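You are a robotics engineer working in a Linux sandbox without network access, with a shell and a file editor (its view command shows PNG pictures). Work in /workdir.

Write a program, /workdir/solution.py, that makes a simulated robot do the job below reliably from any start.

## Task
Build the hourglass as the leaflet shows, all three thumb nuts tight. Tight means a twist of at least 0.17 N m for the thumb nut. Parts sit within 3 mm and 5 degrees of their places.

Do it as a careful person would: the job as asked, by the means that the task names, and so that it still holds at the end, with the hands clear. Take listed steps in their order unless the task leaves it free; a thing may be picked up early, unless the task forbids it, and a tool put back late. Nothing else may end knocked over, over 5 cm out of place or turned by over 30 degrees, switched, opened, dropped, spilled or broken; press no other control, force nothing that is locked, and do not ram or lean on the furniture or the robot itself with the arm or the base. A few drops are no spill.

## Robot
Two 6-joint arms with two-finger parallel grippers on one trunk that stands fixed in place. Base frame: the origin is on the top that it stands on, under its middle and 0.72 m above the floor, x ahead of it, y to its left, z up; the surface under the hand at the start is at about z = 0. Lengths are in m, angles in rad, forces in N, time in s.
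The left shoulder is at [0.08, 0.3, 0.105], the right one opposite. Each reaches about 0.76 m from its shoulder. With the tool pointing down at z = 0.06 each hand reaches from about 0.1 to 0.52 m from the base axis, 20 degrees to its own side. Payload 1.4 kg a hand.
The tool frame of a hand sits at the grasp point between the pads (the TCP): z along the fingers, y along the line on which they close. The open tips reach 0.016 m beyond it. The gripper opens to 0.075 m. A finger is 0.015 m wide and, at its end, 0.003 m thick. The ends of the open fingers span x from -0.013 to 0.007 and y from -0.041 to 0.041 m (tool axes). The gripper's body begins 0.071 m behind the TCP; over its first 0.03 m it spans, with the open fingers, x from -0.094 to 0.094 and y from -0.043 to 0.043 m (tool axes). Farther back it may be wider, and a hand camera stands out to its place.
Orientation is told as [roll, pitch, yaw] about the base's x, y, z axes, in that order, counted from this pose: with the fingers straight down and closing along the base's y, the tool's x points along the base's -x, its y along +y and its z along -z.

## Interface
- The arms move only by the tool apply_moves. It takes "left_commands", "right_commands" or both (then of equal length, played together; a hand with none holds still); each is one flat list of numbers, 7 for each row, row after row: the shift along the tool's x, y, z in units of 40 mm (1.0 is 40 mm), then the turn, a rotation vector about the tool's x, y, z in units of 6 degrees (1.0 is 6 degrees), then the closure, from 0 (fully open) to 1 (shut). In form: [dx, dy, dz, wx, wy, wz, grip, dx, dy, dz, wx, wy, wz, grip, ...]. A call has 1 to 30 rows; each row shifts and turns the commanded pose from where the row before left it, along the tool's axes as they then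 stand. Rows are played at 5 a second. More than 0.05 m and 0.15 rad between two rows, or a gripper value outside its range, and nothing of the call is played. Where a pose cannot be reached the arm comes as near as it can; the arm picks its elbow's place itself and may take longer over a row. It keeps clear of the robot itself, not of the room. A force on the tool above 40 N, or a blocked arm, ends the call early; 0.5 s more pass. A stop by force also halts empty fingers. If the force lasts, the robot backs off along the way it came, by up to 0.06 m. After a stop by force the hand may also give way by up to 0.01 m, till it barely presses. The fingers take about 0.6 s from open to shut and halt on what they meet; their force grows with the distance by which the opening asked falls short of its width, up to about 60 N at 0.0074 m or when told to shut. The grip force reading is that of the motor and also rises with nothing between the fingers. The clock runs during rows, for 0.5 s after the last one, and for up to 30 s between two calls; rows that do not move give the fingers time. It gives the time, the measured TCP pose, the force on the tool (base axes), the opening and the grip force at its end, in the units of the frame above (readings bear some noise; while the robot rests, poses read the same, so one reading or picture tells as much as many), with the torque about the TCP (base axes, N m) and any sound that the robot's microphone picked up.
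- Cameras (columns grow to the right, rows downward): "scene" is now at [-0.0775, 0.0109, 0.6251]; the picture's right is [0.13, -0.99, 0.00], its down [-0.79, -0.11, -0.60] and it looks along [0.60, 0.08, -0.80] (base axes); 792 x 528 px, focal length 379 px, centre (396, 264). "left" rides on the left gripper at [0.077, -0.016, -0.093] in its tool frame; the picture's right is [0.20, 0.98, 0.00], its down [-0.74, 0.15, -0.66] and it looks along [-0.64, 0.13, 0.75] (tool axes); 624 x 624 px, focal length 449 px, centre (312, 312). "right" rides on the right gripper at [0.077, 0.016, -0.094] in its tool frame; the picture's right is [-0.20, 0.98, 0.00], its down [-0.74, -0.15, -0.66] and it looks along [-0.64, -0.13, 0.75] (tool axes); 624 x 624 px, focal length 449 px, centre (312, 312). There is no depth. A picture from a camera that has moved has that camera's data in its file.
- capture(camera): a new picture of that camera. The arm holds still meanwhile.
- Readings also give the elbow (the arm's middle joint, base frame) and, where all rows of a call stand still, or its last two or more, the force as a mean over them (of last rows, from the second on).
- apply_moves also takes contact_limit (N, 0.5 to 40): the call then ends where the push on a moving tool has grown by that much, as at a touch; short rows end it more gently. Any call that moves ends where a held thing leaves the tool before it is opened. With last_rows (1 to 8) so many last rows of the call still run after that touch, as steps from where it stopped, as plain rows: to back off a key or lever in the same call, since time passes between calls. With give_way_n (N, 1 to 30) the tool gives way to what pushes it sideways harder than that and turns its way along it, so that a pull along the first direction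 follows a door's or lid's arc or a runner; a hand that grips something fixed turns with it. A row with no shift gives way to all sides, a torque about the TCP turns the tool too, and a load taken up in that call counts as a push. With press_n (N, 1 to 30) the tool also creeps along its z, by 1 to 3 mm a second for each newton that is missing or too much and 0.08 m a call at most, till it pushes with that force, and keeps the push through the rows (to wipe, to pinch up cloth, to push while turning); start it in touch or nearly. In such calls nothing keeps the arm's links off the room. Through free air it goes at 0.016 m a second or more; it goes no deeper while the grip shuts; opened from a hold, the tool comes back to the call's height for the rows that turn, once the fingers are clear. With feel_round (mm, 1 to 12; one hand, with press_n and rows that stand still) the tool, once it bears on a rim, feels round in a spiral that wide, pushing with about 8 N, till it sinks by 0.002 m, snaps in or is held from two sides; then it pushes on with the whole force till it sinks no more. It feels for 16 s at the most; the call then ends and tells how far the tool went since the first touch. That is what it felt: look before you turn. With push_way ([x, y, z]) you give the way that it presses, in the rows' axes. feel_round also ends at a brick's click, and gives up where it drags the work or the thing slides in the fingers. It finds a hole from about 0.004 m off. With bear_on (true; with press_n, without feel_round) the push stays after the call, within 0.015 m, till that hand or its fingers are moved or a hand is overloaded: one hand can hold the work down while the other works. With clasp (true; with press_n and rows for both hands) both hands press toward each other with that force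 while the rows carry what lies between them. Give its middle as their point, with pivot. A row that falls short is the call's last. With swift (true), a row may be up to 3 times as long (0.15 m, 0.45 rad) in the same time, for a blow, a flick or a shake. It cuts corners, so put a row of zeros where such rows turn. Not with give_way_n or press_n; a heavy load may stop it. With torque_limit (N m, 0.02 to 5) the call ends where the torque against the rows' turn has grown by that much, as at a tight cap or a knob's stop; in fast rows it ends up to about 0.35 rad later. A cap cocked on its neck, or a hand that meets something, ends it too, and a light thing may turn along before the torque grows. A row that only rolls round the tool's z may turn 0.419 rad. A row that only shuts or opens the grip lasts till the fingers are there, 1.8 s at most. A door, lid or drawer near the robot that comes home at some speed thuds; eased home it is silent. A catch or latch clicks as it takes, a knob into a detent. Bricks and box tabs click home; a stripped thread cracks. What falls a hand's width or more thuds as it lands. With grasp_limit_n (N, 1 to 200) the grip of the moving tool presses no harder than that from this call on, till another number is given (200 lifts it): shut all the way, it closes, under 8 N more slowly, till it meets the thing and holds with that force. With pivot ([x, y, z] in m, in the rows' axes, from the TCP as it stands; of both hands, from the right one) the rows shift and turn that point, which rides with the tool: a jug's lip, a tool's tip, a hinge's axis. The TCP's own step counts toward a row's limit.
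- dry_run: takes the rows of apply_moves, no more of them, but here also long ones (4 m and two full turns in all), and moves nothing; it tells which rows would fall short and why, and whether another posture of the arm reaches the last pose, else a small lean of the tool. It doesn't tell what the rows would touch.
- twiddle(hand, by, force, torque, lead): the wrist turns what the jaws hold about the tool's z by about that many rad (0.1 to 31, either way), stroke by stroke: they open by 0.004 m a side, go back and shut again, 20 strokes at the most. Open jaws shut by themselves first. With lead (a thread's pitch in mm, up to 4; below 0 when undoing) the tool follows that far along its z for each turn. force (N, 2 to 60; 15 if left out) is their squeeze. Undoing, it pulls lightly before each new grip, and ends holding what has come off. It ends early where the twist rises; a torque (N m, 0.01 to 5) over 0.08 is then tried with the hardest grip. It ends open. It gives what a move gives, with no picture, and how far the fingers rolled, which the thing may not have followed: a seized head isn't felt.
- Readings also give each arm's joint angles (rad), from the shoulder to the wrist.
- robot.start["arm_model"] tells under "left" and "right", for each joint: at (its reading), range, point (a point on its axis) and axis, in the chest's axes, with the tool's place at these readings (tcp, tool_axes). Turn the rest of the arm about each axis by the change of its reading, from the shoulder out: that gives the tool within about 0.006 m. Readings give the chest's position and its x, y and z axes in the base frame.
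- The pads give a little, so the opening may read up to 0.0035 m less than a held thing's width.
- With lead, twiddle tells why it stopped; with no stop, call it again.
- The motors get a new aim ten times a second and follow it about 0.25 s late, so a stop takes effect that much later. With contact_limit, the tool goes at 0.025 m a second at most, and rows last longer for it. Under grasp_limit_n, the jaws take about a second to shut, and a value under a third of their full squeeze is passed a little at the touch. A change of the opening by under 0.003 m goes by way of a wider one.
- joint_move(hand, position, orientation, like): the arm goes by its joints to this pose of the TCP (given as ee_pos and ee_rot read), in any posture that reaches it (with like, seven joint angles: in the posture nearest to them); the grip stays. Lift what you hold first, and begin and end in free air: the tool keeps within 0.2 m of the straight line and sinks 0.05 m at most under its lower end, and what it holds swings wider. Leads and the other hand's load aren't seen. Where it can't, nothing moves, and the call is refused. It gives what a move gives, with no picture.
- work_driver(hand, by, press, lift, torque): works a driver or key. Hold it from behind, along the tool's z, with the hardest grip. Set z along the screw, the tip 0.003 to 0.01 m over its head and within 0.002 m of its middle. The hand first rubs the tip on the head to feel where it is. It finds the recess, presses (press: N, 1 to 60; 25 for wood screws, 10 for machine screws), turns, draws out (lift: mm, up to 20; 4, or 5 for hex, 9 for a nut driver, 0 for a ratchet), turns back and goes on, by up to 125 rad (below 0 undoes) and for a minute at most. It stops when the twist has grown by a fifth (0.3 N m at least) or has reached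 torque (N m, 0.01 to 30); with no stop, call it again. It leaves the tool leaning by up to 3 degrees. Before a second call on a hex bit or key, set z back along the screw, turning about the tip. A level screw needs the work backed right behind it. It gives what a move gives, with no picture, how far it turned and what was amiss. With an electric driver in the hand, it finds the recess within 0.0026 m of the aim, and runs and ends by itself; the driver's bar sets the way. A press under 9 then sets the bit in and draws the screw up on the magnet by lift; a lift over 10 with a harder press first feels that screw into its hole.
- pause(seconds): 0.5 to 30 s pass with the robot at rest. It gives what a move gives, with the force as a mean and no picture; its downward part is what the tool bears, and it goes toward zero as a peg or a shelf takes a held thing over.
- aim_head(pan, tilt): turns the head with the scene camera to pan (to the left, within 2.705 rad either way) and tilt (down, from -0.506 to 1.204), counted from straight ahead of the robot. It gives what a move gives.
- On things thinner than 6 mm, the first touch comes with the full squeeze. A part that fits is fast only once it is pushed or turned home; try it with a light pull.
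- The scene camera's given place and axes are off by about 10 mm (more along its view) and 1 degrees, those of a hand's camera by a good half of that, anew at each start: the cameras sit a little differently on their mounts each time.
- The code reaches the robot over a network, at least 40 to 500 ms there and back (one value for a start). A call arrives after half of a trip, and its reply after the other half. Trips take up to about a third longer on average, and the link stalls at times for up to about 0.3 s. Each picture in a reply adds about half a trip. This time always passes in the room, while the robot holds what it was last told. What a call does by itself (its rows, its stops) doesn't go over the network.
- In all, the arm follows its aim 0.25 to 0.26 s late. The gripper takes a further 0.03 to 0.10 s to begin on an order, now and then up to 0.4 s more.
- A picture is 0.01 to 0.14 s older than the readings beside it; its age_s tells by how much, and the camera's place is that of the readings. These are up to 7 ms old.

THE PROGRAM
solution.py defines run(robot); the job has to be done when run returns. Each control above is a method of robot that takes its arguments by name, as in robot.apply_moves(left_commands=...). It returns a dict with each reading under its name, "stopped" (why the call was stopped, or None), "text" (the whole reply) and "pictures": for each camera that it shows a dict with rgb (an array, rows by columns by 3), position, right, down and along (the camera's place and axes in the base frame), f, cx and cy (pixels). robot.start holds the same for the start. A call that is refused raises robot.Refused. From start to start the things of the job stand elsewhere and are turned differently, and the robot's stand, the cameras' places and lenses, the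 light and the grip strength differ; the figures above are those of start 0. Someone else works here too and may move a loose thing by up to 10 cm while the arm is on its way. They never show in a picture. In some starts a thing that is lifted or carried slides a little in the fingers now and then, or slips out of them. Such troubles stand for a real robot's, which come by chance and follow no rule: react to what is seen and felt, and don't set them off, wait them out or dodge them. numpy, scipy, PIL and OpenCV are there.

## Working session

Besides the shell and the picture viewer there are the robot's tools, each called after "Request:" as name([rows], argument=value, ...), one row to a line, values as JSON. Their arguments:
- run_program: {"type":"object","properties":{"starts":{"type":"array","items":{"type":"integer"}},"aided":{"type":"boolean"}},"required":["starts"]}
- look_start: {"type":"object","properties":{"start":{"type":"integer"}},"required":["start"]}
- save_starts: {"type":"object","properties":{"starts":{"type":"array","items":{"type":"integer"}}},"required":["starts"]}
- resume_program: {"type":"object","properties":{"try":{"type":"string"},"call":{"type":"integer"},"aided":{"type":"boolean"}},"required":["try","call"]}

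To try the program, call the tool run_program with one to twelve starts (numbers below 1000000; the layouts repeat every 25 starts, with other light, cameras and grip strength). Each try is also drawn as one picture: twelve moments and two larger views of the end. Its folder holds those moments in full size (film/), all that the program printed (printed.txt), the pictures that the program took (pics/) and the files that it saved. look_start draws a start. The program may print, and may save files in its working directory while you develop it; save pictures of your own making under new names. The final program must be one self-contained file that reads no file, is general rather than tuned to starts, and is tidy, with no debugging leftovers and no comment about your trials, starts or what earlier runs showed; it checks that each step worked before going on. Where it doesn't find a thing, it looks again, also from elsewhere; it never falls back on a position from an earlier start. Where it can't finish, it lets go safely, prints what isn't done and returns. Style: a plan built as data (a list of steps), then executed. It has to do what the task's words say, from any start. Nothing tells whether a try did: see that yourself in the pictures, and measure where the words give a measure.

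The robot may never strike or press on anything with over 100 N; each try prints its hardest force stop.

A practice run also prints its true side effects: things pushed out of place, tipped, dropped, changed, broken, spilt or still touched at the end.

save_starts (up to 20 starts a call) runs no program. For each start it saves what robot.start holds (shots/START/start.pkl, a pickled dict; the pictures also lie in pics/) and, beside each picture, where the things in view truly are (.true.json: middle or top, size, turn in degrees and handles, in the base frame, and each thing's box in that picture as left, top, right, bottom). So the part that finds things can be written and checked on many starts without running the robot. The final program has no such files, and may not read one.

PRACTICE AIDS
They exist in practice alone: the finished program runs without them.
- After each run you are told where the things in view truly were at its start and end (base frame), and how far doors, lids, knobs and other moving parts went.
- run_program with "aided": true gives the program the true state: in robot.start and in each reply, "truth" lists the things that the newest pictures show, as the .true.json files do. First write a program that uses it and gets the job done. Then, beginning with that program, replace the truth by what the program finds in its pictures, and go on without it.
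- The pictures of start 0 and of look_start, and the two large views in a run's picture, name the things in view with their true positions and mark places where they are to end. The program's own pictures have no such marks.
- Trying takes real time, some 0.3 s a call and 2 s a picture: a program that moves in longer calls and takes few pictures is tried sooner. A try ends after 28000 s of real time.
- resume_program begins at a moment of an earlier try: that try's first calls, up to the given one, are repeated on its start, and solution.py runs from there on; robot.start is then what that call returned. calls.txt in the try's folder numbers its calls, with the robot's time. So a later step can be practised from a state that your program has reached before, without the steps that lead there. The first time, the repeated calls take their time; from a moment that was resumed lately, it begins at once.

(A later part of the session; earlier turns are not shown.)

```bash
cd /workdir; ls -R runs/003_start0 | head -60; cut -c1-700 runs/003_start0/printed.txt | head -80; cat runs/003_start0/calls.txt
```

```text
runs/003_start0:
calls.txt
film
film.png
pics
printed.txt
solution.py

runs/003_start0/film:
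00_0s.png
01_0s.png
02_11s.png
03_11s.png
04_11s.png
05_14s.png
06_14s.png
07_25s.png
08_25s.png
09_25s.png
10_27s.png
11_27s.png

runs/003_start0/pics:
000_left.json
000_left.png
000_right.json
000_right.png
000_scene.json
000_scene.png
012_left.json
012_left.png
013_scene.json
013_scene.png
['Refused', 'start']
/workdir/runs/003_start0 ['.link', 'solution.py', 'printed.txt', 'pics']
zero 0.79 {'stopped': None, 'time_s': 0.8, 'left_ee_pos': [0.3972, 0.2957, 0.1271], 'left_ee_rot': [-0.014, 0.004, 0.01], 'left_wrist_force': [0.1, 0.0, -0.6], 'left_mean force': [0.09, 0.27, -0.4], 'left_ft_torque': [0.0, 0.0, -0.02], 'left_finger_gap': 0.075, 'left_gripper_force': 0.0, 'left_joint angles': [0.003, 0.433, 0.0, 1.288, 1.424, 1.557, 0.014], 'left_elbow': [0.1902, 0.2984, 0.3456], "left joints allow a turn about the tool's z of": [2.094, -2.094], 'head pan, tilt': [0.133, 0.925]} [] True
time_s: 0.8
left_ee_pos: [0.3972, 0.2957, 0.1271]
left_ee_rot: [-0.014, 0.004, 0.01]
left_wrist_force: [0.1, 0.0, -0.6]
left_mean force: [0.09, 0.27, -0.4]
left_ft_torque: [0.0, 0.0, -0.02]
left_finger_gap: 0.075
left_gripper_force: 0.0
left_joint angles: [0.003, 0.433, 0.0, 1.288, 1.424, 1.557, 0.014]
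left_elbow: [0.1902, 0.2984, 0.3456]
right_ee_pos: [0.2987, -0.2429, 0.1273]
right_ee_rot: [0.012, 0.007, 0.004]
right_wrist_force: [-0.3, 0.6, -0.7]
right_mean force: [0.07, 0.04, -0.02]
right_ft_torque: [-0.01, -0.01, -0.03]
right_finger_gap: 0.0751
right_gripper_force: 0.0
right_joint angles: [0.192, 0.066, 0.0, 1.751, 1.33, 1.559, 0.188]
right_elbow: [0.0973, -0.2945, 0.3689]
left joints allow a turn about the tool's z of: [2.094, -2.094]
chest position: [-0.0, -0.0001, 0.1051]
chest axes: [[1.0, 0.0, 0.0], [0.0, 1.0, 0.0], [0.0, 0.0, 1.0]]
head pan, tilt: [0.133, 0.925]
zero 0.84 {'stopped': None, 'time_s': 1.7, 'left_ee_pos': [0.3972, 0.2957, 0.1271], 'left_ee_rot': [-0.014, 0.004, 0.01], 'left_wrist_force': [-0.1, -0.1, 0.5], 'left_mean force': [0.01, 0.18, 0.1], 'left_ft_torque': [0.03, 0.0, 0.01], 'left_finger_gap': 0.075, 'left_gripper_force': 0.0, 'left_joint angles': [0.003, 0.433, 0.0, 1.288, 1.424, 1.557, 0.014], 'left_elbow': [0.1902, 0.2984, 0.3456], "left joints allow a turn about the tool's z of": [2.094, -2.094], 'head pan, tilt': [0.133, 0.925]} [] True
back 1.23 {'stopped': None, 'time_s': 3.0, 'left_ee_pos': [0.3493, 0.2959, 0.149], 'left_ee_rot': [-0.014, -0.021, 0.014], 'left_wrist_force': [3.0, 0.0, -0.3], 'left_ft_torque': [0.08, -0.05, 0.15], 'left_finger_gap': 0.075, 'left_gripper_force': 0.1, 'left_joint angles': [0.003, 0.22, 0.0, 1.484, 1.417, 1.557, 0.019], 'left_elbow': [0.1397, 0.3017, 0.3642], "left joints allow a turn about the tool's z of": [2.094, -2.094], 'head pan, tilt': [0.133, 0.925]} [] True
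zero 0.99 {'stopped': None, 'time_s': 3.8, 'left_ee_pos': [0.3489, 0.2959, 0.1492], 'left_ee_rot': [-0.014, -0.023, 0.014], 'left_wrist_force': [4.6, -0.1, 1.3], 'left_mean force': [3.54, 0.03, 0.85], 'left_ft_torque': [-0.07, 0.08, 0.12], 'left_finger_gap': 0.075, 'left_gripper_force': 0.1, 'left_joint angles': [0.003, 0.216, 0.0, 1.485, 1.417, 1.559, 0.019], 'left_elbow': [0.1397, 0.3017, 0.3642], "left joints allow a turn about the tool's z of": [2.094, -2.094], 'head pan, tilt': [0.133, 0.925]} [] True
zero30 7.13 {'stopped': None, 'time_s': 10.5, 'left_ee_pos': [0.3488, 0.2957, 0.1494], 'left_ee_rot': [-0.014, -0.024, 0.016], 'left_wrist_force': [3.6, 0.1, 1.5], 'left_mean force': [3.88, 0.07, 1.33], 'left_ft_torque': [-0.05, 0.07, 0.13], 'left_finger_gap': 0.075, 'left_gripper_force': 0.0, 'left_joint angles': [0.003, 0.215, 0.0, 1.487, 1.415, 1.557, 0.019], 'left_elbow': [0.1338, 0.3015, 0.3664], "left joints allow a turn about the tool's z of": [2.094, -2.094], 'head pan, tilt': [0.133, 0.925]} [] True
1mm 1.2 {'stopped': None, 'time_s': 11.3, 'left_ee_pos': [0.3488, 0.2957, 0.1494], 'left_ee_rot': [-0.014, -0.024, 0.016], 'left_wrist_force': [4.2, -0.7, 1.7], 'left_ft_torque': [-0.02, 0.11, 0.07], 'left_finger_gap': 0.075, 'left_gripper_force': 0.0, 'left_joint angles': [0.003, 0.215, 0.0, 1.487, 1.415, 1.557, 0.019], 'left_elbow': [0.1338, 0.3015, 0.3664], "left joints allow a turn about the tool's z of": [2.094, -2.094], 'head pan, tilt': [0.133, 0.925]} [] True
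1mm 0.8 {'stopped': None, 'time_s': 12.2, 'left_ee_pos': [0.3487, 0.2958, 0.1495], 'left_ee_rot': [-0.014, -0.026, 0.016], 'left_wrist_force': [5.0, 0.6, 0.5], 'left_ft_torque': [0.02, 0.1, 0.12], 'left_finger_gap': 0.075, 'left_gripper_force': 0.0, 'left_joint angles': [0.003, 0.213, 0.0, 1.489, 1.414, 1.557, 0.019], 'left_elbow': [0.1338, 0.3015, 0.3664], "left joints allow a turn about the tool's z of": [2.094, -2.094], 'head pan, tilt': [0.133, 0.925]} [] True
1mm 1.13 {'stopped': None, 'time_s': 13.1, 'left_ee_pos': [0.3487, 0.2959, 0.1495], 'left_ee_rot': [-0.014, -0.033, 0.016], 'left_wrist_force': [4.4, 0.6, 2.3], 'left_ft_torque': [-0.04, 0.11, 0.13], 'left_finger_gap': 0.075, 'left_gripper_force': 0.1, 'left_joint angles': [0.003, 0.206, 0.0, 1.496, 1.407, 1.557, 0.019], 'left_elbow': [0.1311, 0.3, 0.3629], "left joints allow a turn about the tool's z of": [2.094, -2.094], 'head pan, tilt': [0.133, 0.925]} [] True
1mm 1.12 {'stopped': None, 'time_s': 13.9, 'left_ee_pos': [0.3477, 0.296, 0.1495], 'left_ee_rot': [-0.014, -0.033, 0.016], 'left_wrist_force': [3.9, 0.6, 2.3], 'left_ft_torque': [-0.09, 0.1, 0.11], 'left_finger_gap': 0.0749, 'left_gripper_force': 0.0, 'left_joint angles': [0.003, 0.202, 0.0, 1.501, 1.405, 1.559, 0.019], 'left_elbow': [0.1343, 0.2975, 0.363], "left joints allow a turn about the tool's z of": [2.094, -2.094], 'head pan, tilt': [0.133, 0.925]} [] True
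dry 0.19 {'stopped': None, 'left hand would fall short': 'row 1, 2, 3 (row 1: joint 4 at its end (1 is at the shoulder); short by 0.019 m and 0.0 rad; no clear posture reaches the last pose from here; it does with the tool turned by [0.0, -0.524, 0.0] rad about the base axes)'} [] True
left hand would fall short: row 1, 2, 3 (row 1: joint 4 at its end (1 is at the shoulder); short by 0.019 m and 0.0 rad; no clear posture reaches the last pose from here; it does with the tool turned by [0.0, -0.524, 0.0] rad about the base axes)
cap 0.85 {'stopped': None, 'taken': ''} ['left'] True
taken
cap 1.05 {'stopped': None, 'taken': ''} ['scene'] True
pause 13.52 {'stopped': None, 'time_s': 25.2, 'left_ee_pos': [0.3473, 0.2961, 0.1493], 'left_ee_rot': [-0.014, -0.033, 0.016], 'left_wrist_force': [4.8, 0.5, 1.5], 'left_mean force': [4.06, 0.5, 1.85], 'left_ft_torque': [-0.08, 0.1, 0.11], 'left_finger_gap': 0.075, 'left_gripper_force': 0.0, 'left_joint angles': [0.003, 0.199, 0.0, 1.503, 1.405, 1.559, 0.019], 'left_elbow': [0.1321, 0.3016, 0.3643], 'head pan, tilt': [0.133, 0.925]} [] True
aim 1.98 {'stopped': None, 'time_s': 26.5, 'left_ee_pos': [0.3472, 0.2961, 0.1493], 'left_ee_rot': [-0.014, -0.033, 0.016], 'left_wrist_force': [3.0, 0.5, 1.7], 'left_ft_torque': [-0.08, 0.06, 0.14], 'left_finger_gap': 0.075, 'left_gripper_force': 0.0, 'left_joint angles': [0.003, 0.199, 0.0, 1.503, 1.405, 1.559, 0.019], 'left_elbow': [0.1321, 0.3016, 0.3643], 'head pan, tilt': [0.3, 0.801]} [] True
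[{'name': 'marble foot', 'centre': [0.351, 0.199, 0.093], 'size': [0.134, 0.134, 0.184], 'yaw': -106.0, 'tilt': 2, 'foot_top_z': [-0.002, 0.189]}, {'name': 'glass bulb', 'centre': [0.593, 0.213, 0.076], 'size': [0.057, 0.054, 0.152], 'yaw': 16.0, 'tilt': 0, 'foot_top_z': [0.0, 0.152]}, {'name': 'cork ring', 'centre': [0.158, 0.25, 0.006], 'size': [0.04, 0.04, 0.012], 'yaw': -25.0, 'tilt': 0, 'foot_top_z': [0.0, 0.012]}, {'name': 'cork ring', 'centre': [0.549, 0.163, 0.006], 'size': [0.04, 0.04, 0.012], 'yaw': -129.0, 'tilt': 0, 'foot_top_z': [0.0, 0.012]}, {'name': 'marble top', 'centre': [0.286, -0.039, 0.006], 'size': [0.132, 0.134, 0.012], 'yaw': -135.0, 'tilt': 0, 'foot_top_z': [0.0, 0.0
1 0.8 s apply_moves
2 1.7 s apply_moves
3 3.0 s apply_moves
4 3.8 s apply_moves
5 10.5 s apply_moves
6 11.3 s apply_moves
7 12.2 s apply_moves
8 13.1 s apply_moves
9 13.9 s apply_moves
10 14.1 s dry_run
11 14.2 s capture
12 14.5 s capture
13 25.2 s pause
14 26.5 s aim_head
```

View /workdir/runs/003_start0/film.png

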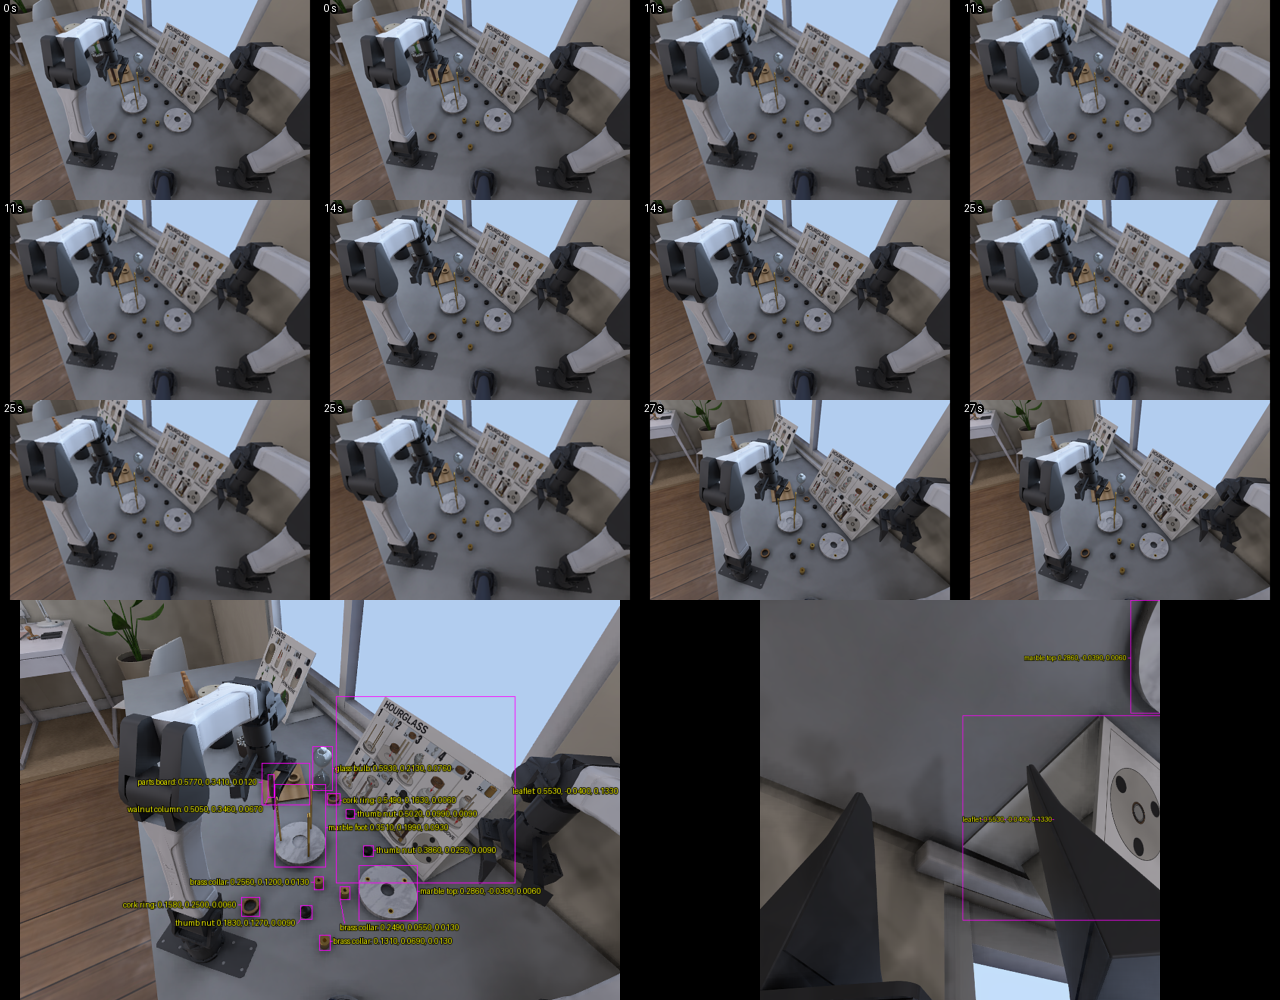

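```bash
cd /workdir; pip list 2>/dev/null | head -30; which gcc g++ cc; mkdir -p dev; cat > dev/kin.py <<'E'
import numpy as np
from scipy.spatial.transform import Rotation as Rot
UPPER, FORE, FORE_BEND, WRIST, HAND = 0.264, 0.2522, 0.2402, 0.074, 0.166
SH_R, SH_Z = 0.02, 0.105
BASE = {'left': np.array([0.06, 0.3, 0.0]), 'right': np.array([0.06, -0.3, 0.0])}
SIDE = {'left': 1.0, 'right': -1.0}
LO = np.array([-2.55, -1.536, 0.035, -1.536, -1.536, -2.059]); HI = np.array([2.55, 2.059, 3.054, 1.536, 1.536, 2.059])
DOWN = np.diag([-1.0, 1.0, -1.0])
def rx(a): c,s=np.cos(a),np.sin(a); return np.array([[1,0,0],[0,c,-s],[0,s,c]])
def ry(a): c,s=np.cos(a),np.sin(a); return np.array([[c,0,s],[0,1,0],[-s,0,c]])
def rz(a): c,s=np.cos(a),np.sin(a); return np.array([[c,-s,0],[s,c,0],[0,0,1]])
def canon(side,q):
    s=SIDE[side]; return np.array([-s*q[0],q[1],q[3],q[4],s*(q[5]-np.pi/2),s*q[6]])
def fk(side,u,full=False):
    A=rz(u[0]); b=BASE[side]
    d=lambda a:A@np.array([np.sin(a),0,np.cos(a)])
    sh=b+A@[SH_R,0,SH_Z]; el=sh+UPPER*d(u[1]); j4=el+FORE*d(u[1]+u[2]-FORE_BEND); ph=u[1]+u[2]+u[3]
    j5=j4+WRIST*d(ph)
    R=A@ry(ph-np.pi)@rx(u[4])@rz(u[5])@DOWN
    p=j5+HAND*R[:,2]
    return (p,R,(sh,el,j4,j5)) if full else (p,R)
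def ik(side,p,R,margin=0.0):
    w=p-HAND*R[:,2]-BASE[side]; az=np.arctan2(w[1],w[0]); A=rz(az); z=A.T@R[:,2]
    ph=np.arctan2(z[0],z[2])%(2*np.pi); a=np.arcsin(np.clip(z[1],-1,1))
    r=np.hypot(w[0],w[1])-SH_R-WRIST*np.sin(ph); h=w[2]-SH_Z-WRIST*np.cos(ph)
    c=(r*r+h*h-UPPER**2-FORE**2)/(2*UPPER*FORE)
    if abs(c)>1: return None
    e=np.arccos(c); q2=np.arctan2(r,h)-np.arctan2(FORE*np.sin(e),UPPER+FORE*np.cos(e)); q3=e+FORE_BEND
    M=(A@ry(ph-np.pi)@rx(a)).T@R@DOWN
    u=np.array([az,q2,q3,ph-q2-q3,a,np.arctan2(M[1,0],M[0,0])])
    return u if (u>=LO+margin).all() and (u<=HI-margin).all() else None
def read_pose(r,side):
    return np.array(r[side+'_ee_pos']), Rot.from_euler('xyz',r[side+'_ee_rot']).as_matrix()@DOWN
def tool(az,tilt,roll=0.0):
    return rz(az)@ry(-tilt)@rz(roll)@DOWN
E
python3 - <<'E'
import sys; sys.path.insert(0,'/workdir/dev')
from kin import *
import pickle
np.set_printoptions(precision=4,suppress=True,linewidth=200)
for i in range(25):
    d=pickle.load(open(f'/workdir/shots/{i}/start.pkl','rb'))
    out=[]
    for s in ['left','right']:
        u=canon(s,d[s+'_joint angles']); p,R=fk(s,u); p2,R2=read_pose(d,s)
        c=d['pictures'][s]; Rc=np.array([c['right'],c['down'],c['along']]).T
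        out.append((p2.round(2),(p2-p)*1000,Rot.from_matrix(R2@R.T).as_rotvec().round(3),R2.T@(c['position']-p2),c['f']))
        assert np.abs(ik(s,p,R)-u).max()<1e-6
    if i<4 or i in(7,22): print(i,out[0],'\n  ',out[1], d['pictures']['scene']['position'],d['pictures']['scene']['f'],d['head pan, tilt'])
    else: print(i,out[0][0],out[1][0],out[0][4],out[1][4],d['pictures']['scene']['f'],d['head pan, tilt'])
E
```

```text
0 (array([0.4 , 0.3 , 0.13]), array([-44.0264,  -0.7665,  -0.1194]), array([-0.   ,  0.   , -0.001]), array([ 0.0769, -0.0163, -0.0939]), 448.8) 
   (array([ 0.3 , -0.24,  0.13]), array([-43.8232,  -0.3032,   0.3738]), array([ 0.   , -0.001, -0.   ]), array([ 0.0774,  0.0162, -0.0925]), 448.8) [-0.0775  0.0109  0.6251] 378.7 [0.133, 0.925]
1 (array([0.16, 0.54, 0.12]), array([-44.2613,  -0.2008,   0.5954]), array([-0.001,  0.002,  0.   ]), array([ 0.0777, -0.0167, -0.0938]), 448.8) 
   (array([ 0.31, -0.29,  0.18]), array([-38.1163,   0.2742, -21.3505]), array([-0.001, -0.001,  0.   ]), array([ 0.0781,  0.0158, -0.0928]), 448.8) [-0.089   0.0314  0.619 ] 363.3 [0.417, 1.002]
2 (array([0.4 , 0.29, 0.12]), array([-44.1899,   0.0239,   0.1917]), array([ 0.001, -0.001, -0.   ]), array([ 0.0781, -0.016 , -0.094 ]), 448.8) 
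   (array([ 0.31, -0.29,  0.13]), array([-43.8576,   0.0373,   0.1801]), array([-0.002, -0.001,  0.001]), array([ 0.0776,  0.0158, -0.0925]), 448.8) [-0.083  0.011  0.619] 361.6 [0.141, 1.0]
3 (array([0.4 , 0.29, 0.12]), array([-43.7296,  -0.1953,   0.0655]), array([ 0.001, -0.002, -0.   ]), array([ 0.0771, -0.0157, -0.094 ]), 448.8) 
   (array([ 0.31, -0.3 ,  0.13]), array([-44.2168,   0.2995,  -0.2118]), array([0.   , 0.002, 0.002]), array([ 0.0775,  0.0163, -0.0927]), 448.8) [-0.0822  0.0066  0.6193] 339.5 [0.084, 0.997]
4 [0.4  0.29 0.11] [ 0.31 -0.29  0.18] 448.8 448.8 381.9 [0.234, 1.047]
5 [0.4  0.29 0.12] [ 0.31 -0.29  0.13] 448.8 448.8 320.3 [0.237, 0.939]
6 [0.4  0.29 0.13] [ 0.3  -0.24  0.13] 448.8 448.8 348.1 [0.433, 1.033]
7 (array([0.4 , 0.29, 0.13]), array([-44.2314,  -0.2667,  -0.5725]), array([-0.   ,  0.002,  0.   ]), array([ 0.0779, -0.0167, -0.0941]), 448.8) 
   (array([ 0.4 , -0.29,  0.13]), array([-44.2245,   0.4924,  -0.2385]), array([0.   , 0.001, 0.001]), array([ 0.0776,  0.0158, -0.0923]), 448.8) [-0.0894  0.0048  0.6124] 378.0 [0.066, 1.091]
8 [0.4  0.29 0.12] [ 0.31 -0.3   0.13] 448.8 448.8 339.1 [0.531, 0.969]
9 [0.2  0.62 0.11] [ 0.31 -0.3   0.13] 448.8 448.8 402.0 [0.243, 0.822]
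10 [0.4  0.29 0.12] [ 0.31 -0.29  0.13] 448.8 448.8 399.7 [0.038, 0.979]
11 [0.4  0.29 0.12] [ 0.39 -0.22  0.13] 448.8 448.8 403.5 [0.11, 0.941]
12 [0.4  0.29 0.12] [ 0.31 -0.3   0.13] 448.8 448.8 354.6 [0.218, 0.881]
13 [0.16 0.54 0.12] [ 0.3  -0.24  0.13] 448.8 448.8 384.8 [0.41, 0.911]
14 [0.4  0.3  0.13] [ 0.31 -0.29  0.14] 448.8 448.8 344.5 [0.284, 0.923]
15 [0.18 0.53 0.12] [ 0.31 -0.3   0.13] 448.8 448.8 380.6 [0.204, 0.88]
16 [0.4  0.29 0.13] [ 0.31 -0.3   0.13] 448.8 448.8 393.4 [0.094, 0.997]
17 [0.2  0.62 0.11] [ 0.31 -0.29  0.13] 448.8 448.8 372.2 [0.539, 0.925]
18 [0.31 0.29 0.12] [ 0.31 -0.29  0.13] 448.8 448.8 349.4 [0.068, 0.909]
19 [0.16 0.54 0.12] [ 0.3  -0.24  0.13] 448.8 448.8 340.9 [0.213, 0.948]
20 [0.4  0.29 0.12] [ 0.3  -0.24  0.13] 448.8 448.8 315.4 [0.192, 0.983]
21 [0.4  0.3  0.13] [ 0.31 -0.29  0.18] 448.8 448.8 373.5 [0.349, 0.913]
22 (array([0.4 , 0.29, 0.12]), array([-44.1678,  -0.2628,  -0.2274]), array([-0.   ,  0.002,  0.001]), array([ 0.0773, -0.0154, -0.0939]), 448.8) 
   (array([ 0.19, -0.63,  0.12]), array([-43.7067,   0.7184,  -0.3327]), array([0.003, 0.001, 0.   ]), array([ 0.0775,  0.0163, -0.0926]), 448.8) [-0.1033 -0.0683  0.6325] 338.5 [-0.878, 0.84]
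23 [0.4  0.29 0.12] [ 0.31 -0.3   0.13] 448.8 448.8 297.4 [0.086, 0.969]
24 [0.4  0.3  0.12] [ 0.31 -0.3   0.13] 448.8 448.8 374.5 [0.051, 1.031]which: no gcc in (/usr/local/sbin:/usr/local/bin:/usr/sbin:/usr/bin:/sbin:/bin)
which: no g++ in (/usr/local/sbin:/usr/local/bin:/usr/sbin:/usr/bin:/sbin:/bin)
which: no cc in (/usr/local/sbin:/usr/local/bin:/usr/sbin:/usr/bin:/sbin:/bin)
```

```bash
cd /workdir; sed -i 's/    p=j5+HAND\*R\[:,2\]/    p=j5+HAND*R[:,2]+CRANK*R[:,0]/; s/w=p-HAND\*R\[:,2\]-BASE/w=p-HAND*R[:,2]-CRANK*R[:,0]-BASE/; s/^SH_R, SH_Z = 0.02, 0.105/SH_R, SH_Z, CRANK = 0.02, 0.105, 0.044/' dev/kin.py
cat > dev/mv.py <<'E'
from kin import *
import pickle, time
class Dev:
    def __init__(s,robot):
        s.r=robot; s.last=robot.start; s.log=[]
        s.cmd={k:read_pose(robot.start,k) for k in SIDE}; s.grip={k:0.0 for k in SIDE}
    def note(s,tag,r):
        d={k:v for k,v in r.items() if k not in('pictures','text')}
        if 'pictures' in r: d['pictures']={c:dict(p) for c,p in r['pictures'].items()}
        d['tag']=tag; d['cmd']={k:(v[0].copy(),v[1].copy()) for k,v in s.cmd.items()}
        if 'left_ee_pos' in r: s.last=r
        else:
            for k,v in s.last.items():
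                if k.startswith(('left','right','head','time')): d[k]=v
        s.log.append(d); return r
    def save(s): pickle.dump(s.log,open('log.pkl','wb'))
    def rows(s,side,poses):
        p,R=s.cmd[side]; out=[]
        for p2,R2 in poses:
            out+=list(R.T@(p2-p)/0.04)+list(np.degrees(Rot.from_matrix(R.T@R2).as_rotvec())/6)+[s.grip[side]]
            p,R=p2,R2
        s.cmd[side]=(p,R); return [float(x) for x in out]
    def play(s,paths,tag='move',**kw):
        n=max(len(v) for v in paths.values())
        for k in paths: paths[k]=list(paths[k])+[paths[k][-1]]*(n-len(paths[k]))
        for i in range(0,n,30):
            r=s.r.apply_moves(**{k+'_commands':s.rows(k,v[i:i+30]) for k,v in paths.items()},**kw)
            s.note(tag,r)
            if r['stopped']: print('STOPPED',tag,r['stopped'])
        return r
    def jpath(s,side,us,step=0.045,turn=0.14):
        out=[]; u0=ik(side,*s.cmd[side],margin=-0.1)
        for u in us:
            n=1
            while True:
                P=[fk(side,u0+(u-u0)*t) for t in np.linspace(0,1,n+1)]
                if all(np.linalg.norm(a[0]-b[0])<step and Rot.from_matrix(a[1].T@b[1]).magnitude()<turn for a,b in zip(P,P[1:])): break
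                n+=1
            out+=P[1:]; u0=u
        return out
    def lpath(s,side,p,R,step=0.045,turn=0.14):
        p0,R0=s.cmd[side]; w=Rot.from_matrix(R@R0.T).as_rotvec()
        n=max(1,int(np.ceil(max(np.linalg.norm(p-p0)/step,np.linalg.norm(w)/turn))))
        return [(p0+(p-p0)*t,Rot.from_rotvec(w*t).as_matrix()@R0) for t in np.linspace(0,1,n+1)[1:]]
    def cap(s,cam,tag='cap'): return s.note(tag,s.r.capture(camera=cam))
    def head(s,pan,tilt): return s.note('head',s.r.aim_head(pan=pan,tilt=tilt))
    def lift(s):
        paths={}
        for k in SIDE:
            p,R=s.cmd[k]; u=ik(k,p,R,-0.1); out=[]; t0=np.arccos(-R[2,2])
            for z in np.linspace(p[2],0.29,8)[1:]:
                for t in np.arange(0,1.2,0.01):
                    R2=rz(u[0])@ry(-t)@rz(-u[0])@R; p2=np.array([p[0],p[1],z])
                    if ik(k,p2,R2,0.03) is not None: break
                out.append((p2,R2))
            s.cmd[k]=(p,R)
            paths[k]=s.jpath(k,[ik(k,*o) for o in out])
        s.play(paths,'lift')
E
cat > solution.py <<'E'
import sys; sys.path.insert(0,'/workdir/dev')
from mv import *
def run(robot):
    t00=time.time()
    d=Dev(robot); d.note('start',robot.start); print('t0',time.strftime('%X'))
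    d.lift()
    park=lambda az:np.array([az,-0.55,1.15,1.45,0,0])
    d.play({'left':d.jpath('left',[park(1.3)]),'right':d.jpath('right',[park(-0.9)])})
    for pan,tilt in [(0.3,0.9),(0.0,1.15),(0.6,0.7),(-0.3,0.8)]:
        d.head(pan,tilt); d.cap('scene')
    T=d.log[-1]['truth']+robot.start['truth']
    foot=np.array([t for t in T if t['name']=='marble foot'][0]['centre']); foot[2]=0.05
    d.head(0.3,0.8)
    rng=np.random.default_rng(1)
    cam=np.array([0.077,-0.016,-0.093]); al=np.array([-0.64,0.13,0.75])
    views=[]
    for k in range(200000):
        u=rng.uniform(LO+0.05,HI-0.05); u[0]=np.arctan2(foot[1]-0.3,foot[0]-0.06)+rng.uniform(-1,1)
        p,R,J=fk('left',u,True); c=p+R@cam
        if p[2]<0.235 or c[2]<0.24 or J[2][2]<0.27 or J[3][2]<0.27 or np.linalg.norm(p[:2]-[0.06,0.3])>0.4 or p[1]<0.05: continue
        v=R.T@(foot-c); dist=np.linalg.norm(v); v/=dist
        if dist<0.42 and v@np.array([-0.45,0.1,0.89])>0.975: views.append(u)
        if len(views)>=14: break
    print(len(views),time.time()-t00)
    cur=park(1.3)
    while views:
        j=int(np.argmin([np.abs(v-cur).max() for v in views])); u=views.pop(j)
        mid=(u+cur)/2
        lowest=min(fk('left',cur+(u-cur)*t)[0][2] for t in np.linspace(0,1,10))
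        if lowest<0.225: mid[2]-=0.3
        d.play({'left':d.jpath('left',[mid,u])}); d.cap('left','view'); cur=u
    # gripper seen from the other hand
    pl=np.array([0.30,0.2,0.33])
    ul=ik('left',pl,tool(-0.3,0.75)); d.play({'left':d.jpath('left',[ul])})
    ur=ik('right',np.array([0.22,-0.02,0.36]),tool(1.3,0.95)); d.play({'right':d.jpath('right',[park(0.0),ur])})
    d.cap('right','grip'); d.cap('scene','grip'); d.cap('left','open')
    for roll in [0.8,1.57,-0.8,-1.57]:
        u=ul.copy(); u[5]=roll; d.play({'left':d.jpath('left',[u])}); d.cap('right','grip')
    d.play({'left':d.jpath('left',[ul])})
    for g in [0.7,1.0]:
        d.grip['left']=g; d.play({'left':[d.cmd['left']]}); d.cap('left','shut')
    d.cap('right','grip')
    d.save(); print('t1',time.strftime('%X'),d.last['time_s'],time.time()-t00)
E
python3 - <<'E'
import sys; sys.path.insert(0,'/workdir/dev')
from kin import *
np.set_printoptions(precision=3,suppress=True)
print(fk('left',np.array([1.3,-0.55,1.15,1.45,0,0]),True))
print(ik('left',np.array([0.30,0.2,0.33]),tool(-0.3,0.75)),ik('right',np.array([0.22,-0.02,0.36]),tool(1.3,0.95)))
E
```

```text
(array([0.104, 0.458, 0.416]), array([[-0.123, -0.964,  0.237],
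       [-0.444,  0.267,  0.855],
       [-0.887,  0.   , -0.461]]), (array([0.065, 0.319, 0.105]), array([0.028, 0.186, 0.33 ]), array([0.052, 0.272, 0.566]), array([0.07 , 0.335, 0.532])))
[-0.437 -0.271  1.307  1.36   0.094  0.101] [ 0.928 -0.171  1.23   1.166  0.3    0.223]
```

Request:
run_program(starts=[7,1,8,4], aided=true)

```text
start 7: the program ran to its end; ended at 116 s after 58 calls; force stops 0; side effects: none; picture: runs/004_start7/film.png
truly, at the start (base frame, m): marble foot middle [0.299, -0.064, 0.092], turned -85.0 degrees; glass bulb middle [0.381, 0.39, 0.027], turned 155.0 degrees; cork ring middle [0.291, 0.056, 0.006], turned 11.0 degrees; cork ring middle [0.144, 0.009, 0.006], turned 118.0 degrees; marble top middle [0.354, -0.367, 0.006], turned 92.0 degrees; brass collar middle [0.324, -0.177, 0.013], turned 154.0 degrees; walnut column middle [0.298, 0.281, 0.067], turned -123.0 degrees; brass collar middle [0.413, -0.097, 0.013], turned 134.0 degrees; walnut column middle [0.266, 0.23, 0.067], turned -123.0 degrees; brass collar middle [0.022, -0.184, 0.013], turned -32.0 degrees; walnut column middle [0.233, 0.18, 0.067], turned -123.0 degrees; thumb nut middle [0.151, -0.137, 0.009], turned -146.0 degrees; thumb nut middle [0.198, -0.066, 0.009], turned -92.0 degrees; thumb nut middle [0.125, -0.082, 0.009], turned -157.0 degrees; parts board middle [0.299, 0.209, 0.012], turned -123.0 degrees; faux plant middle [0.275, 0.421, 0.105], turned -90.0 degrees
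truly, at the end (base frame, m): marble foot middle [0.299, -0.064, 0.092], turned -85.0 degrees; glass bulb middle [0.381, 0.39, 0.027], turned 155.0 degrees; cork ring middle [0.291, 0.056, 0.006], turned 11.0 degrees; cork ring middle [0.144, 0.009, 0.006], turned 118.0 degrees; marble top middle [0.354, -0.367, 0.006], turned 92.0 degrees; brass collar middle [0.324, -0.177, 0.013], turned 154.0 degrees; walnut column middle [0.298, 0.281, 0.067], turned -123.0 degrees; brass collar middle [0.413, -0.097, 0.013], turned 134.0 degrees; walnut column middle [0.266, 0.23, 0.067], turned -123.0 degrees; walnut column middle [0.233, 0.18, 0.067], turned -123.0 degrees; thumb nut middle [0.151, -0.137, 0.009], turned -146.0 degrees; thumb nut middle [0.198, -0.066, 0.009], turned -92.0 degrees; thumb nut middle [0.125, -0.082, 0.009], turned -157.0 degrees; parts board middle [0.299, 0.209, 0.012], turned -123.0 degrees; faux plant middle [0.275, 0.421, 0.105], turned -90.0 degrees; leaflet middle [0.569, -0.053, 0.133], turned -91.0 degrees
t0 19:19:51
14 43.43545341491699
t1 19:22:26 113.8 155.14187455177307

start 1: the program ran to its end; ended at 96 s after 58 calls; force stops 0; side effects: none; picture: runs/004_start1/film.png
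truly, at the start (base frame, m): marble foot middle [0.412, 0.139, 0.092], turned 120.0 degrees; glass bulb middle [0.538, 0.43, 0.076], turned 76.0 degrees; cork ring middle [0.443, 0.397, 0.006], turned 58.0 degrees; cork ring middle [0.214, 0.429, 0.006], turned 154.0 degrees; marble top middle [0.195, -0.092, 0.006], turned -69.0 degrees; brass collar middle [0.216, 0.261, 0.013], turned 86.0 degrees; walnut column middle [0.574, 0.337, 0.067], turned -138.0 degrees; brass collar middle [0.335, 0.322, 0.013], turned 37.0 degrees; walnut column middle [0.529, 0.297, 0.067], turned -138.0 degrees; brass collar middle [0.36, -0.044, 0.013], turned -47.0 degrees; walnut column middle [0.485, 0.257, 0.067], turned -138.0 degrees; thumb nut middle [0.293, 0.364, 0.009], turned -102.0 degrees; thumb nut middle [0.278, 0.17, 0.009], turned 81.0 degrees; thumb nut middle [0.085, 0.151, 0.009], turned 111.0 degrees; leaflet middle [0.54, -0.042, 0.133], turned -135.0 degrees
truly, at the end (base frame, m): marble foot middle [0.412, 0.139, 0.092], turned 120.0 degrees; glass bulb middle [0.538, 0.43, 0.076], turned 76.0 degrees; cork ring middle [0.443, 0.397, 0.006], turned 58.0 degrees; cork ring middle [0.214, 0.429, 0.006], turned 154.0 degrees; marble top middle [0.195, -0.092, 0.006], turned -69.0 degrees; brass collar middle [0.216, 0.261, 0.013], turned 86.0 degrees; walnut column middle [0.574, 0.337, 0.067], turned -138.0 degrees; brass collar middle [0.335, 0.322, 0.013], turned 37.0 degrees; walnut column middle [0.529, 0.297, 0.067], turned -138.0 degrees; brass collar middle [0.36, -0.044, 0.013], turned -47.0 degrees; walnut column middle [0.485, 0.257, 0.067], turned -138.0 degrees; thumb nut middle [0.293, 0.364, 0.009], turned -102.0 degrees; thumb nut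 middle [0.278, 0.17, 0.009], turned 81.0 degrees; thumb nut middle [0.085, 0.151, 0.009], turned 111.0 degrees; leaflet middle [0.54, -0.042, 0.133], turned -135.0 degrees; parts board middle [0.556, 0.267, 0.012], turned -138.0 degrees
t0 19:19:46
14 35.95018029212952
t1 19:22:03 94.4 136.56304216384888

start 8: the program ran to its end; ended at 75 s after 58 calls; force stops 0; side effects: none; picture: runs/004_start8/film.png
truly, at the start (base frame, m): marble foot middle [0.455, 0.172, 0.092], turned -146.0 degrees; glass bulb middle [0.816, 0.199, 0.027], turned 31.0 degrees; cork ring middle [0.431, 0.367, 0.006], turned -123.0 degrees; marble top middle [0.296, -0.047, 0.006], turned -149.0 degrees; brass collar middle [0.608, 0.139, 0.013], turned -154.0 degrees; walnut column middle [0.693, 0.375, 0.067], turned -151.0 degrees; brass collar middle [0.416, 0.018, 0.013], turned -72.0 degrees; walnut column middle [0.641, 0.346, 0.067], turned -151.0 degrees; brass collar middle [0.336, 0.258, 0.013], turned 179.0 degrees; walnut column middle [0.588, 0.317, 0.067], turned -151.0 degrees; thumb nut middle [0.21, 0.226, 0.009], turned -85.0 degrees; thumb nut middle [0.169, 0.045, 0.009], turned -24.0 degrees; thumb nut middle [0.258, 0.187, 0.009], turned 3.0 degrees; parts board middle [0.66, 0.311, 0.012], turned -151.0 degrees; leaflet middle [0.632, -0.024, 0.133], turned -135.0 degrees; faux plant middle [0.775, 0.527, 0.105], turned -135.0 degrees
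truly, at the end (base frame, m): marble foot middle [0.455, 0.172, 0.092], turned -146.0 degrees; glass bulb middle [0.816, 0.199, 0.027], turned 31.0 degrees; cork ring middle [0.431, 0.367, 0.006], turned -123.0 degrees; cork ring middle [0.423, 0.51, 0.006], turned -168.0 degrees; marble top middle [0.296, -0.047, 0.006], turned -149.0 degrees; brass collar middle [0.608, 0.139, 0.013], turned -154.0 degrees; walnut column middle [0.693, 0.375, 0.067], turned -151.0 degrees; brass collar middle [0.416, 0.018, 0.013], turned -72.0 degrees; walnut column middle [0.641, 0.346, 0.067], turned -151.0 degrees; brass collar middle [0.336, 0.258, 0.013], turned 179.0 degrees; walnut column middle [0.588, 0.317, 0.067], turned -151.0 degrees; thumb nut middle [0.21, 0.226, 0.009], turned -85.0 degrees; thumb nut middle [0.169, 0.045, 0.009], turned -24.0 degrees; thumb nut middle [0.258, 0.187, 0.009], turned 3.0 degrees
t0 19:19:45
14 34.08545207977295
t1 19:21:44 75.1 118.91277170181274

start 4: the program crashed; ended at 71 s after 38 calls; force stops 0; side effects: none; picture: runs/004_start4/film.png
truly, at the start (base frame, m): marble foot middle [0.375, 0.424, 0.092], turned -167.0 degrees; glass bulb middle [0.511, 0.091, 0.055], turned 20.0 degrees; cork ring middle [0.204, 0.052, 0.006], turned -137.0 degrees; cork ring middle [0.269, 0.331, 0.006], turned 61.0 degrees; marble top middle [0.113, -0.165, 0.006], turned 140.0 degrees; brass collar middle [0.28, 0.099, 0.013], turned 73.0 degrees; walnut column middle [0.441, 0.265, 0.067], turned -137.0 degrees; brass collar middle [0.218, 0.123, 0.013], turned 70.0 degrees; walnut column middle [0.398, 0.224, 0.067], turned -137.0 degrees; brass collar middle [0.092, 0.09, 0.013], turned -105.0 degrees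; walnut column middle [0.354, 0.183, 0.067], turned -137.0 degrees; thumb nut middle [0.133, 0.142, 0.009], turned 1.0 degrees; thumb nut middle [0.251, 0.257, 0.009], turned -81.0 degrees; thumb nut middle [0.359, 0.056, 0.009], turned -43.0 degrees; parts board middle [0.425, 0.195, 0.012], turned -137.0 degrees; leaflet middle [0.528, -0.062, 0.133], turned -136.0 degrees
truly, at the end (base frame, m): marble foot middle [0.375, 0.424, 0.092], turned -167.0 degrees; glass bulb middle [0.511, 0.091, 0.055], turned 20.0 degrees; cork ring middle [0.204, 0.052, 0.006], turned -137.0 degrees; cork ring middle [0.269, 0.331, 0.006], turned 61.0 degrees; marble top middle [0.113, -0.165, 0.006], turned 140.0 degrees; brass collar middle [0.28, 0.099, 0.013], turned 73.0 degrees; walnut column middle [0.441, 0.265, 0.067], turned -137.0 degrees; brass collar middle [0.218, 0.123, 0.013], turned 70.0 degrees; walnut column middle [0.398, 0.224, 0.067], turned -137.0 degrees; brass collar middle [0.092, 0.09, 0.013], turned -105.0 degrees; walnut column middle [0.354, 0.183, 0.067], turned -137.0 degrees; thumb nut middle [0.133, 0.142, 0.009], turned 1.0 degrees; thumb nut middle [0.251, 0.257, 0.009], turned -81.0 degrees; thumb nut middle [0.359, 0.056, 0.009], turned -43.0 degrees; parts board middle [0.425, 0.195, 0.012], turned -137.0 degrees
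t0 19:19:45
14 37.84082365036011
Traceback (most recent call last):
  File "solution.py", line 31, in run
    d.play({'left':d.jpath('left',[mid,u])}); d.cap('left','view'); cur=u
                   ~~~~~~~^^^^^^^^^^^^^^^^
  File "/workdir/dev/mv.py", line 36, in jpath
    P=[fk(side,u0+(u-u0)*t) for t in np.linspace(0,1,n+1)]
                   ~^~~
TypeError: unsupported operand type(s) for -: 'float' and 'NoneType'
```

```bash
cd /workdir; cat > dev/mont.py <<'E'
import sys, cv2, numpy as np, os
def mont(files,out,cols=3,scale=1.0,gamma=1.0):
    ims=[]
    for f in files:
        im=cv2.imread(f) if isinstance(f,str) else f.copy()
        if gamma!=1: im=(255*(im/255.)**gamma).astype(np.uint8)
        im=cv2.resize(im,None,fx=scale,fy=scale,interpolation=cv2.INTER_AREA if scale<1 else cv2.INTER_CUBIC)
        if isinstance(f,str): cv2.putText(im,f.split('/')[-3][-8:]+' '+os.path.basename(f)[:-4],(4,14),0,0.45,(0,255,255),1)
        ims.append(im)
    h=max(i.shape[0] for i in ims); w=max(i.shape[1] for i in ims)
    rows=-(-len(ims)//cols); M=np.zeros((rows*h,min(cols,len(ims))*w,3),np.uint8)
    for k,im in enumerate(ims): M[k//cols*h:k//cols*h+im.shape[0],k%cols*w:k%cols*w+im.shape[1]]=im
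    cv2.imwrite(out,M)
if __name__=='__main__':
    mont(sys.argv[4:],'/workdir/tmp/a.png',int(sys.argv[1]),float(sys.argv[2]),float(sys.argv[3]))
E
ls runs/004_start7/pics/*.png | tr '\n' ' ' | sed 's/runs.004_start7.pics.//g'; python3 dev/mont.py 3 0.8 0.55 $(ls runs/004_start7/pics/*right.png | tail -6)
```

```text
000_left.png 000_right.png 000_scene.png 005_scene.png 007_scene.png 009_scene.png 011_scene.png 015_left.png 017_left.png 020_left.png 022_left.png 025_left.png 027_left.png 030_left.png 032_left.png 034_left.png 037_left.png 039_left.png 042_left.png 044_left.png 047_left.png 051_right.png 052_scene.png 053_left.png 055_right.png 058_right.png 060_right.png 063_right.png 067_left.png 069_left.png 070_right.png 
```

View /workdir/tmp/a.png

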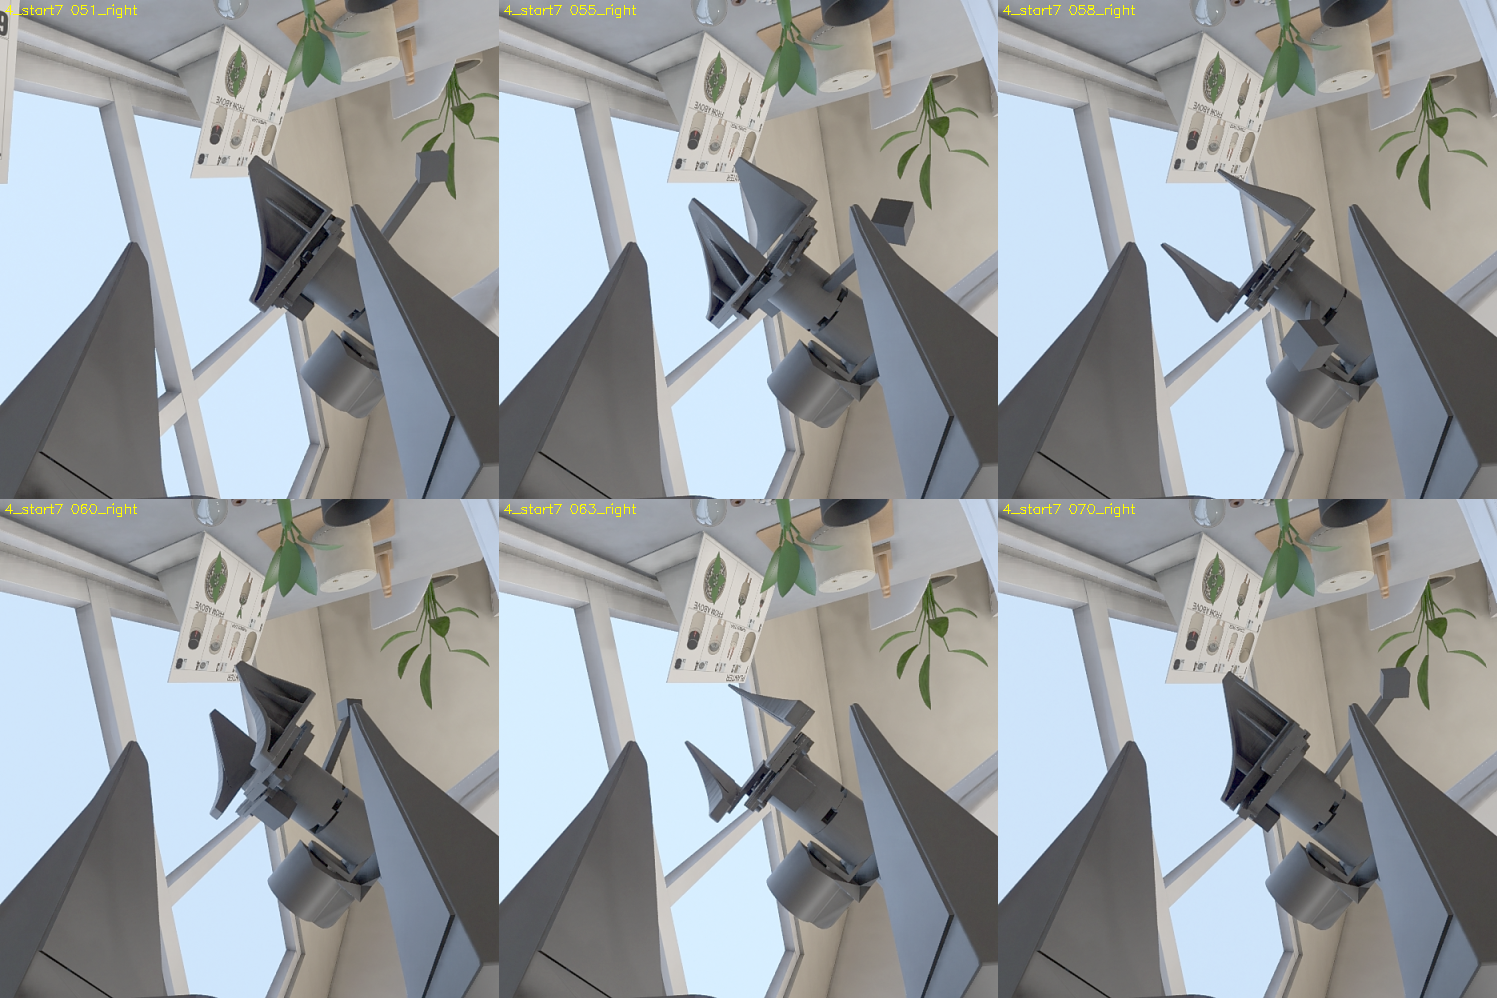

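```bash
cd /workdir; cat > tmp/g.py <<'E'
import sys; sys.path.insert(0,'/workdir/dev')
from kin import *; from mont import mont
import pickle, cv2
L=pickle.load(open('runs/004_start7/log.pkl','rb'))
G=[l for l in L if l['tag']=='grip' and 'right' in l['pictures']]
out=[]
for l,plane in [(G[0],'xz'),(G[2],'yz')]:
    c=l['pictures']['right']; p,R=read_pose(l,'left'); Rc=np.array([c['right'],c['down'],c['along']])
    im=(255*(c['rgb'][:,:,::-1]/255.)**0.55).astype(np.uint8); S=2.6; im=cv2.resize(im,None,fx=S,fy=S,interpolation=cv2.INTER_CUBIC)
    def pr(v):
        w=Rc@(p+R@v-c['position']); return tuple(int(x) for x in (S*(c['cx']+c['f']*w[0]/w[2]),S*(c['cy']+c['f']*w[1]/w[2])))
    for a in np.arange(-100,101,20):
        for z in np.arange(-200,21,20):
            v=np.array([a,0,z] if plane=='xz' else [0,a,z])/1000
            cv2.circle(im,pr(v),2,(0,0,255) if a==0 or z==0 else (0,255,255),-1)
            if z==20 or a==-100: cv2.putText(im,f'{a},{z}',pr(v),0,0.35,(0,0,200),1)
    out.append(im[330:1450,560:1560])
mont(out,'tmp/a.png',2,0.9)
E
python3 tmp/g.py; cp tmp/a.png tmp/b.png; python3 dev/mont.py 4 0.62 0.8 $(ls runs/004_start1/pics/*left.png | tail -17 | head -12)
```

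```text
(no output)
```

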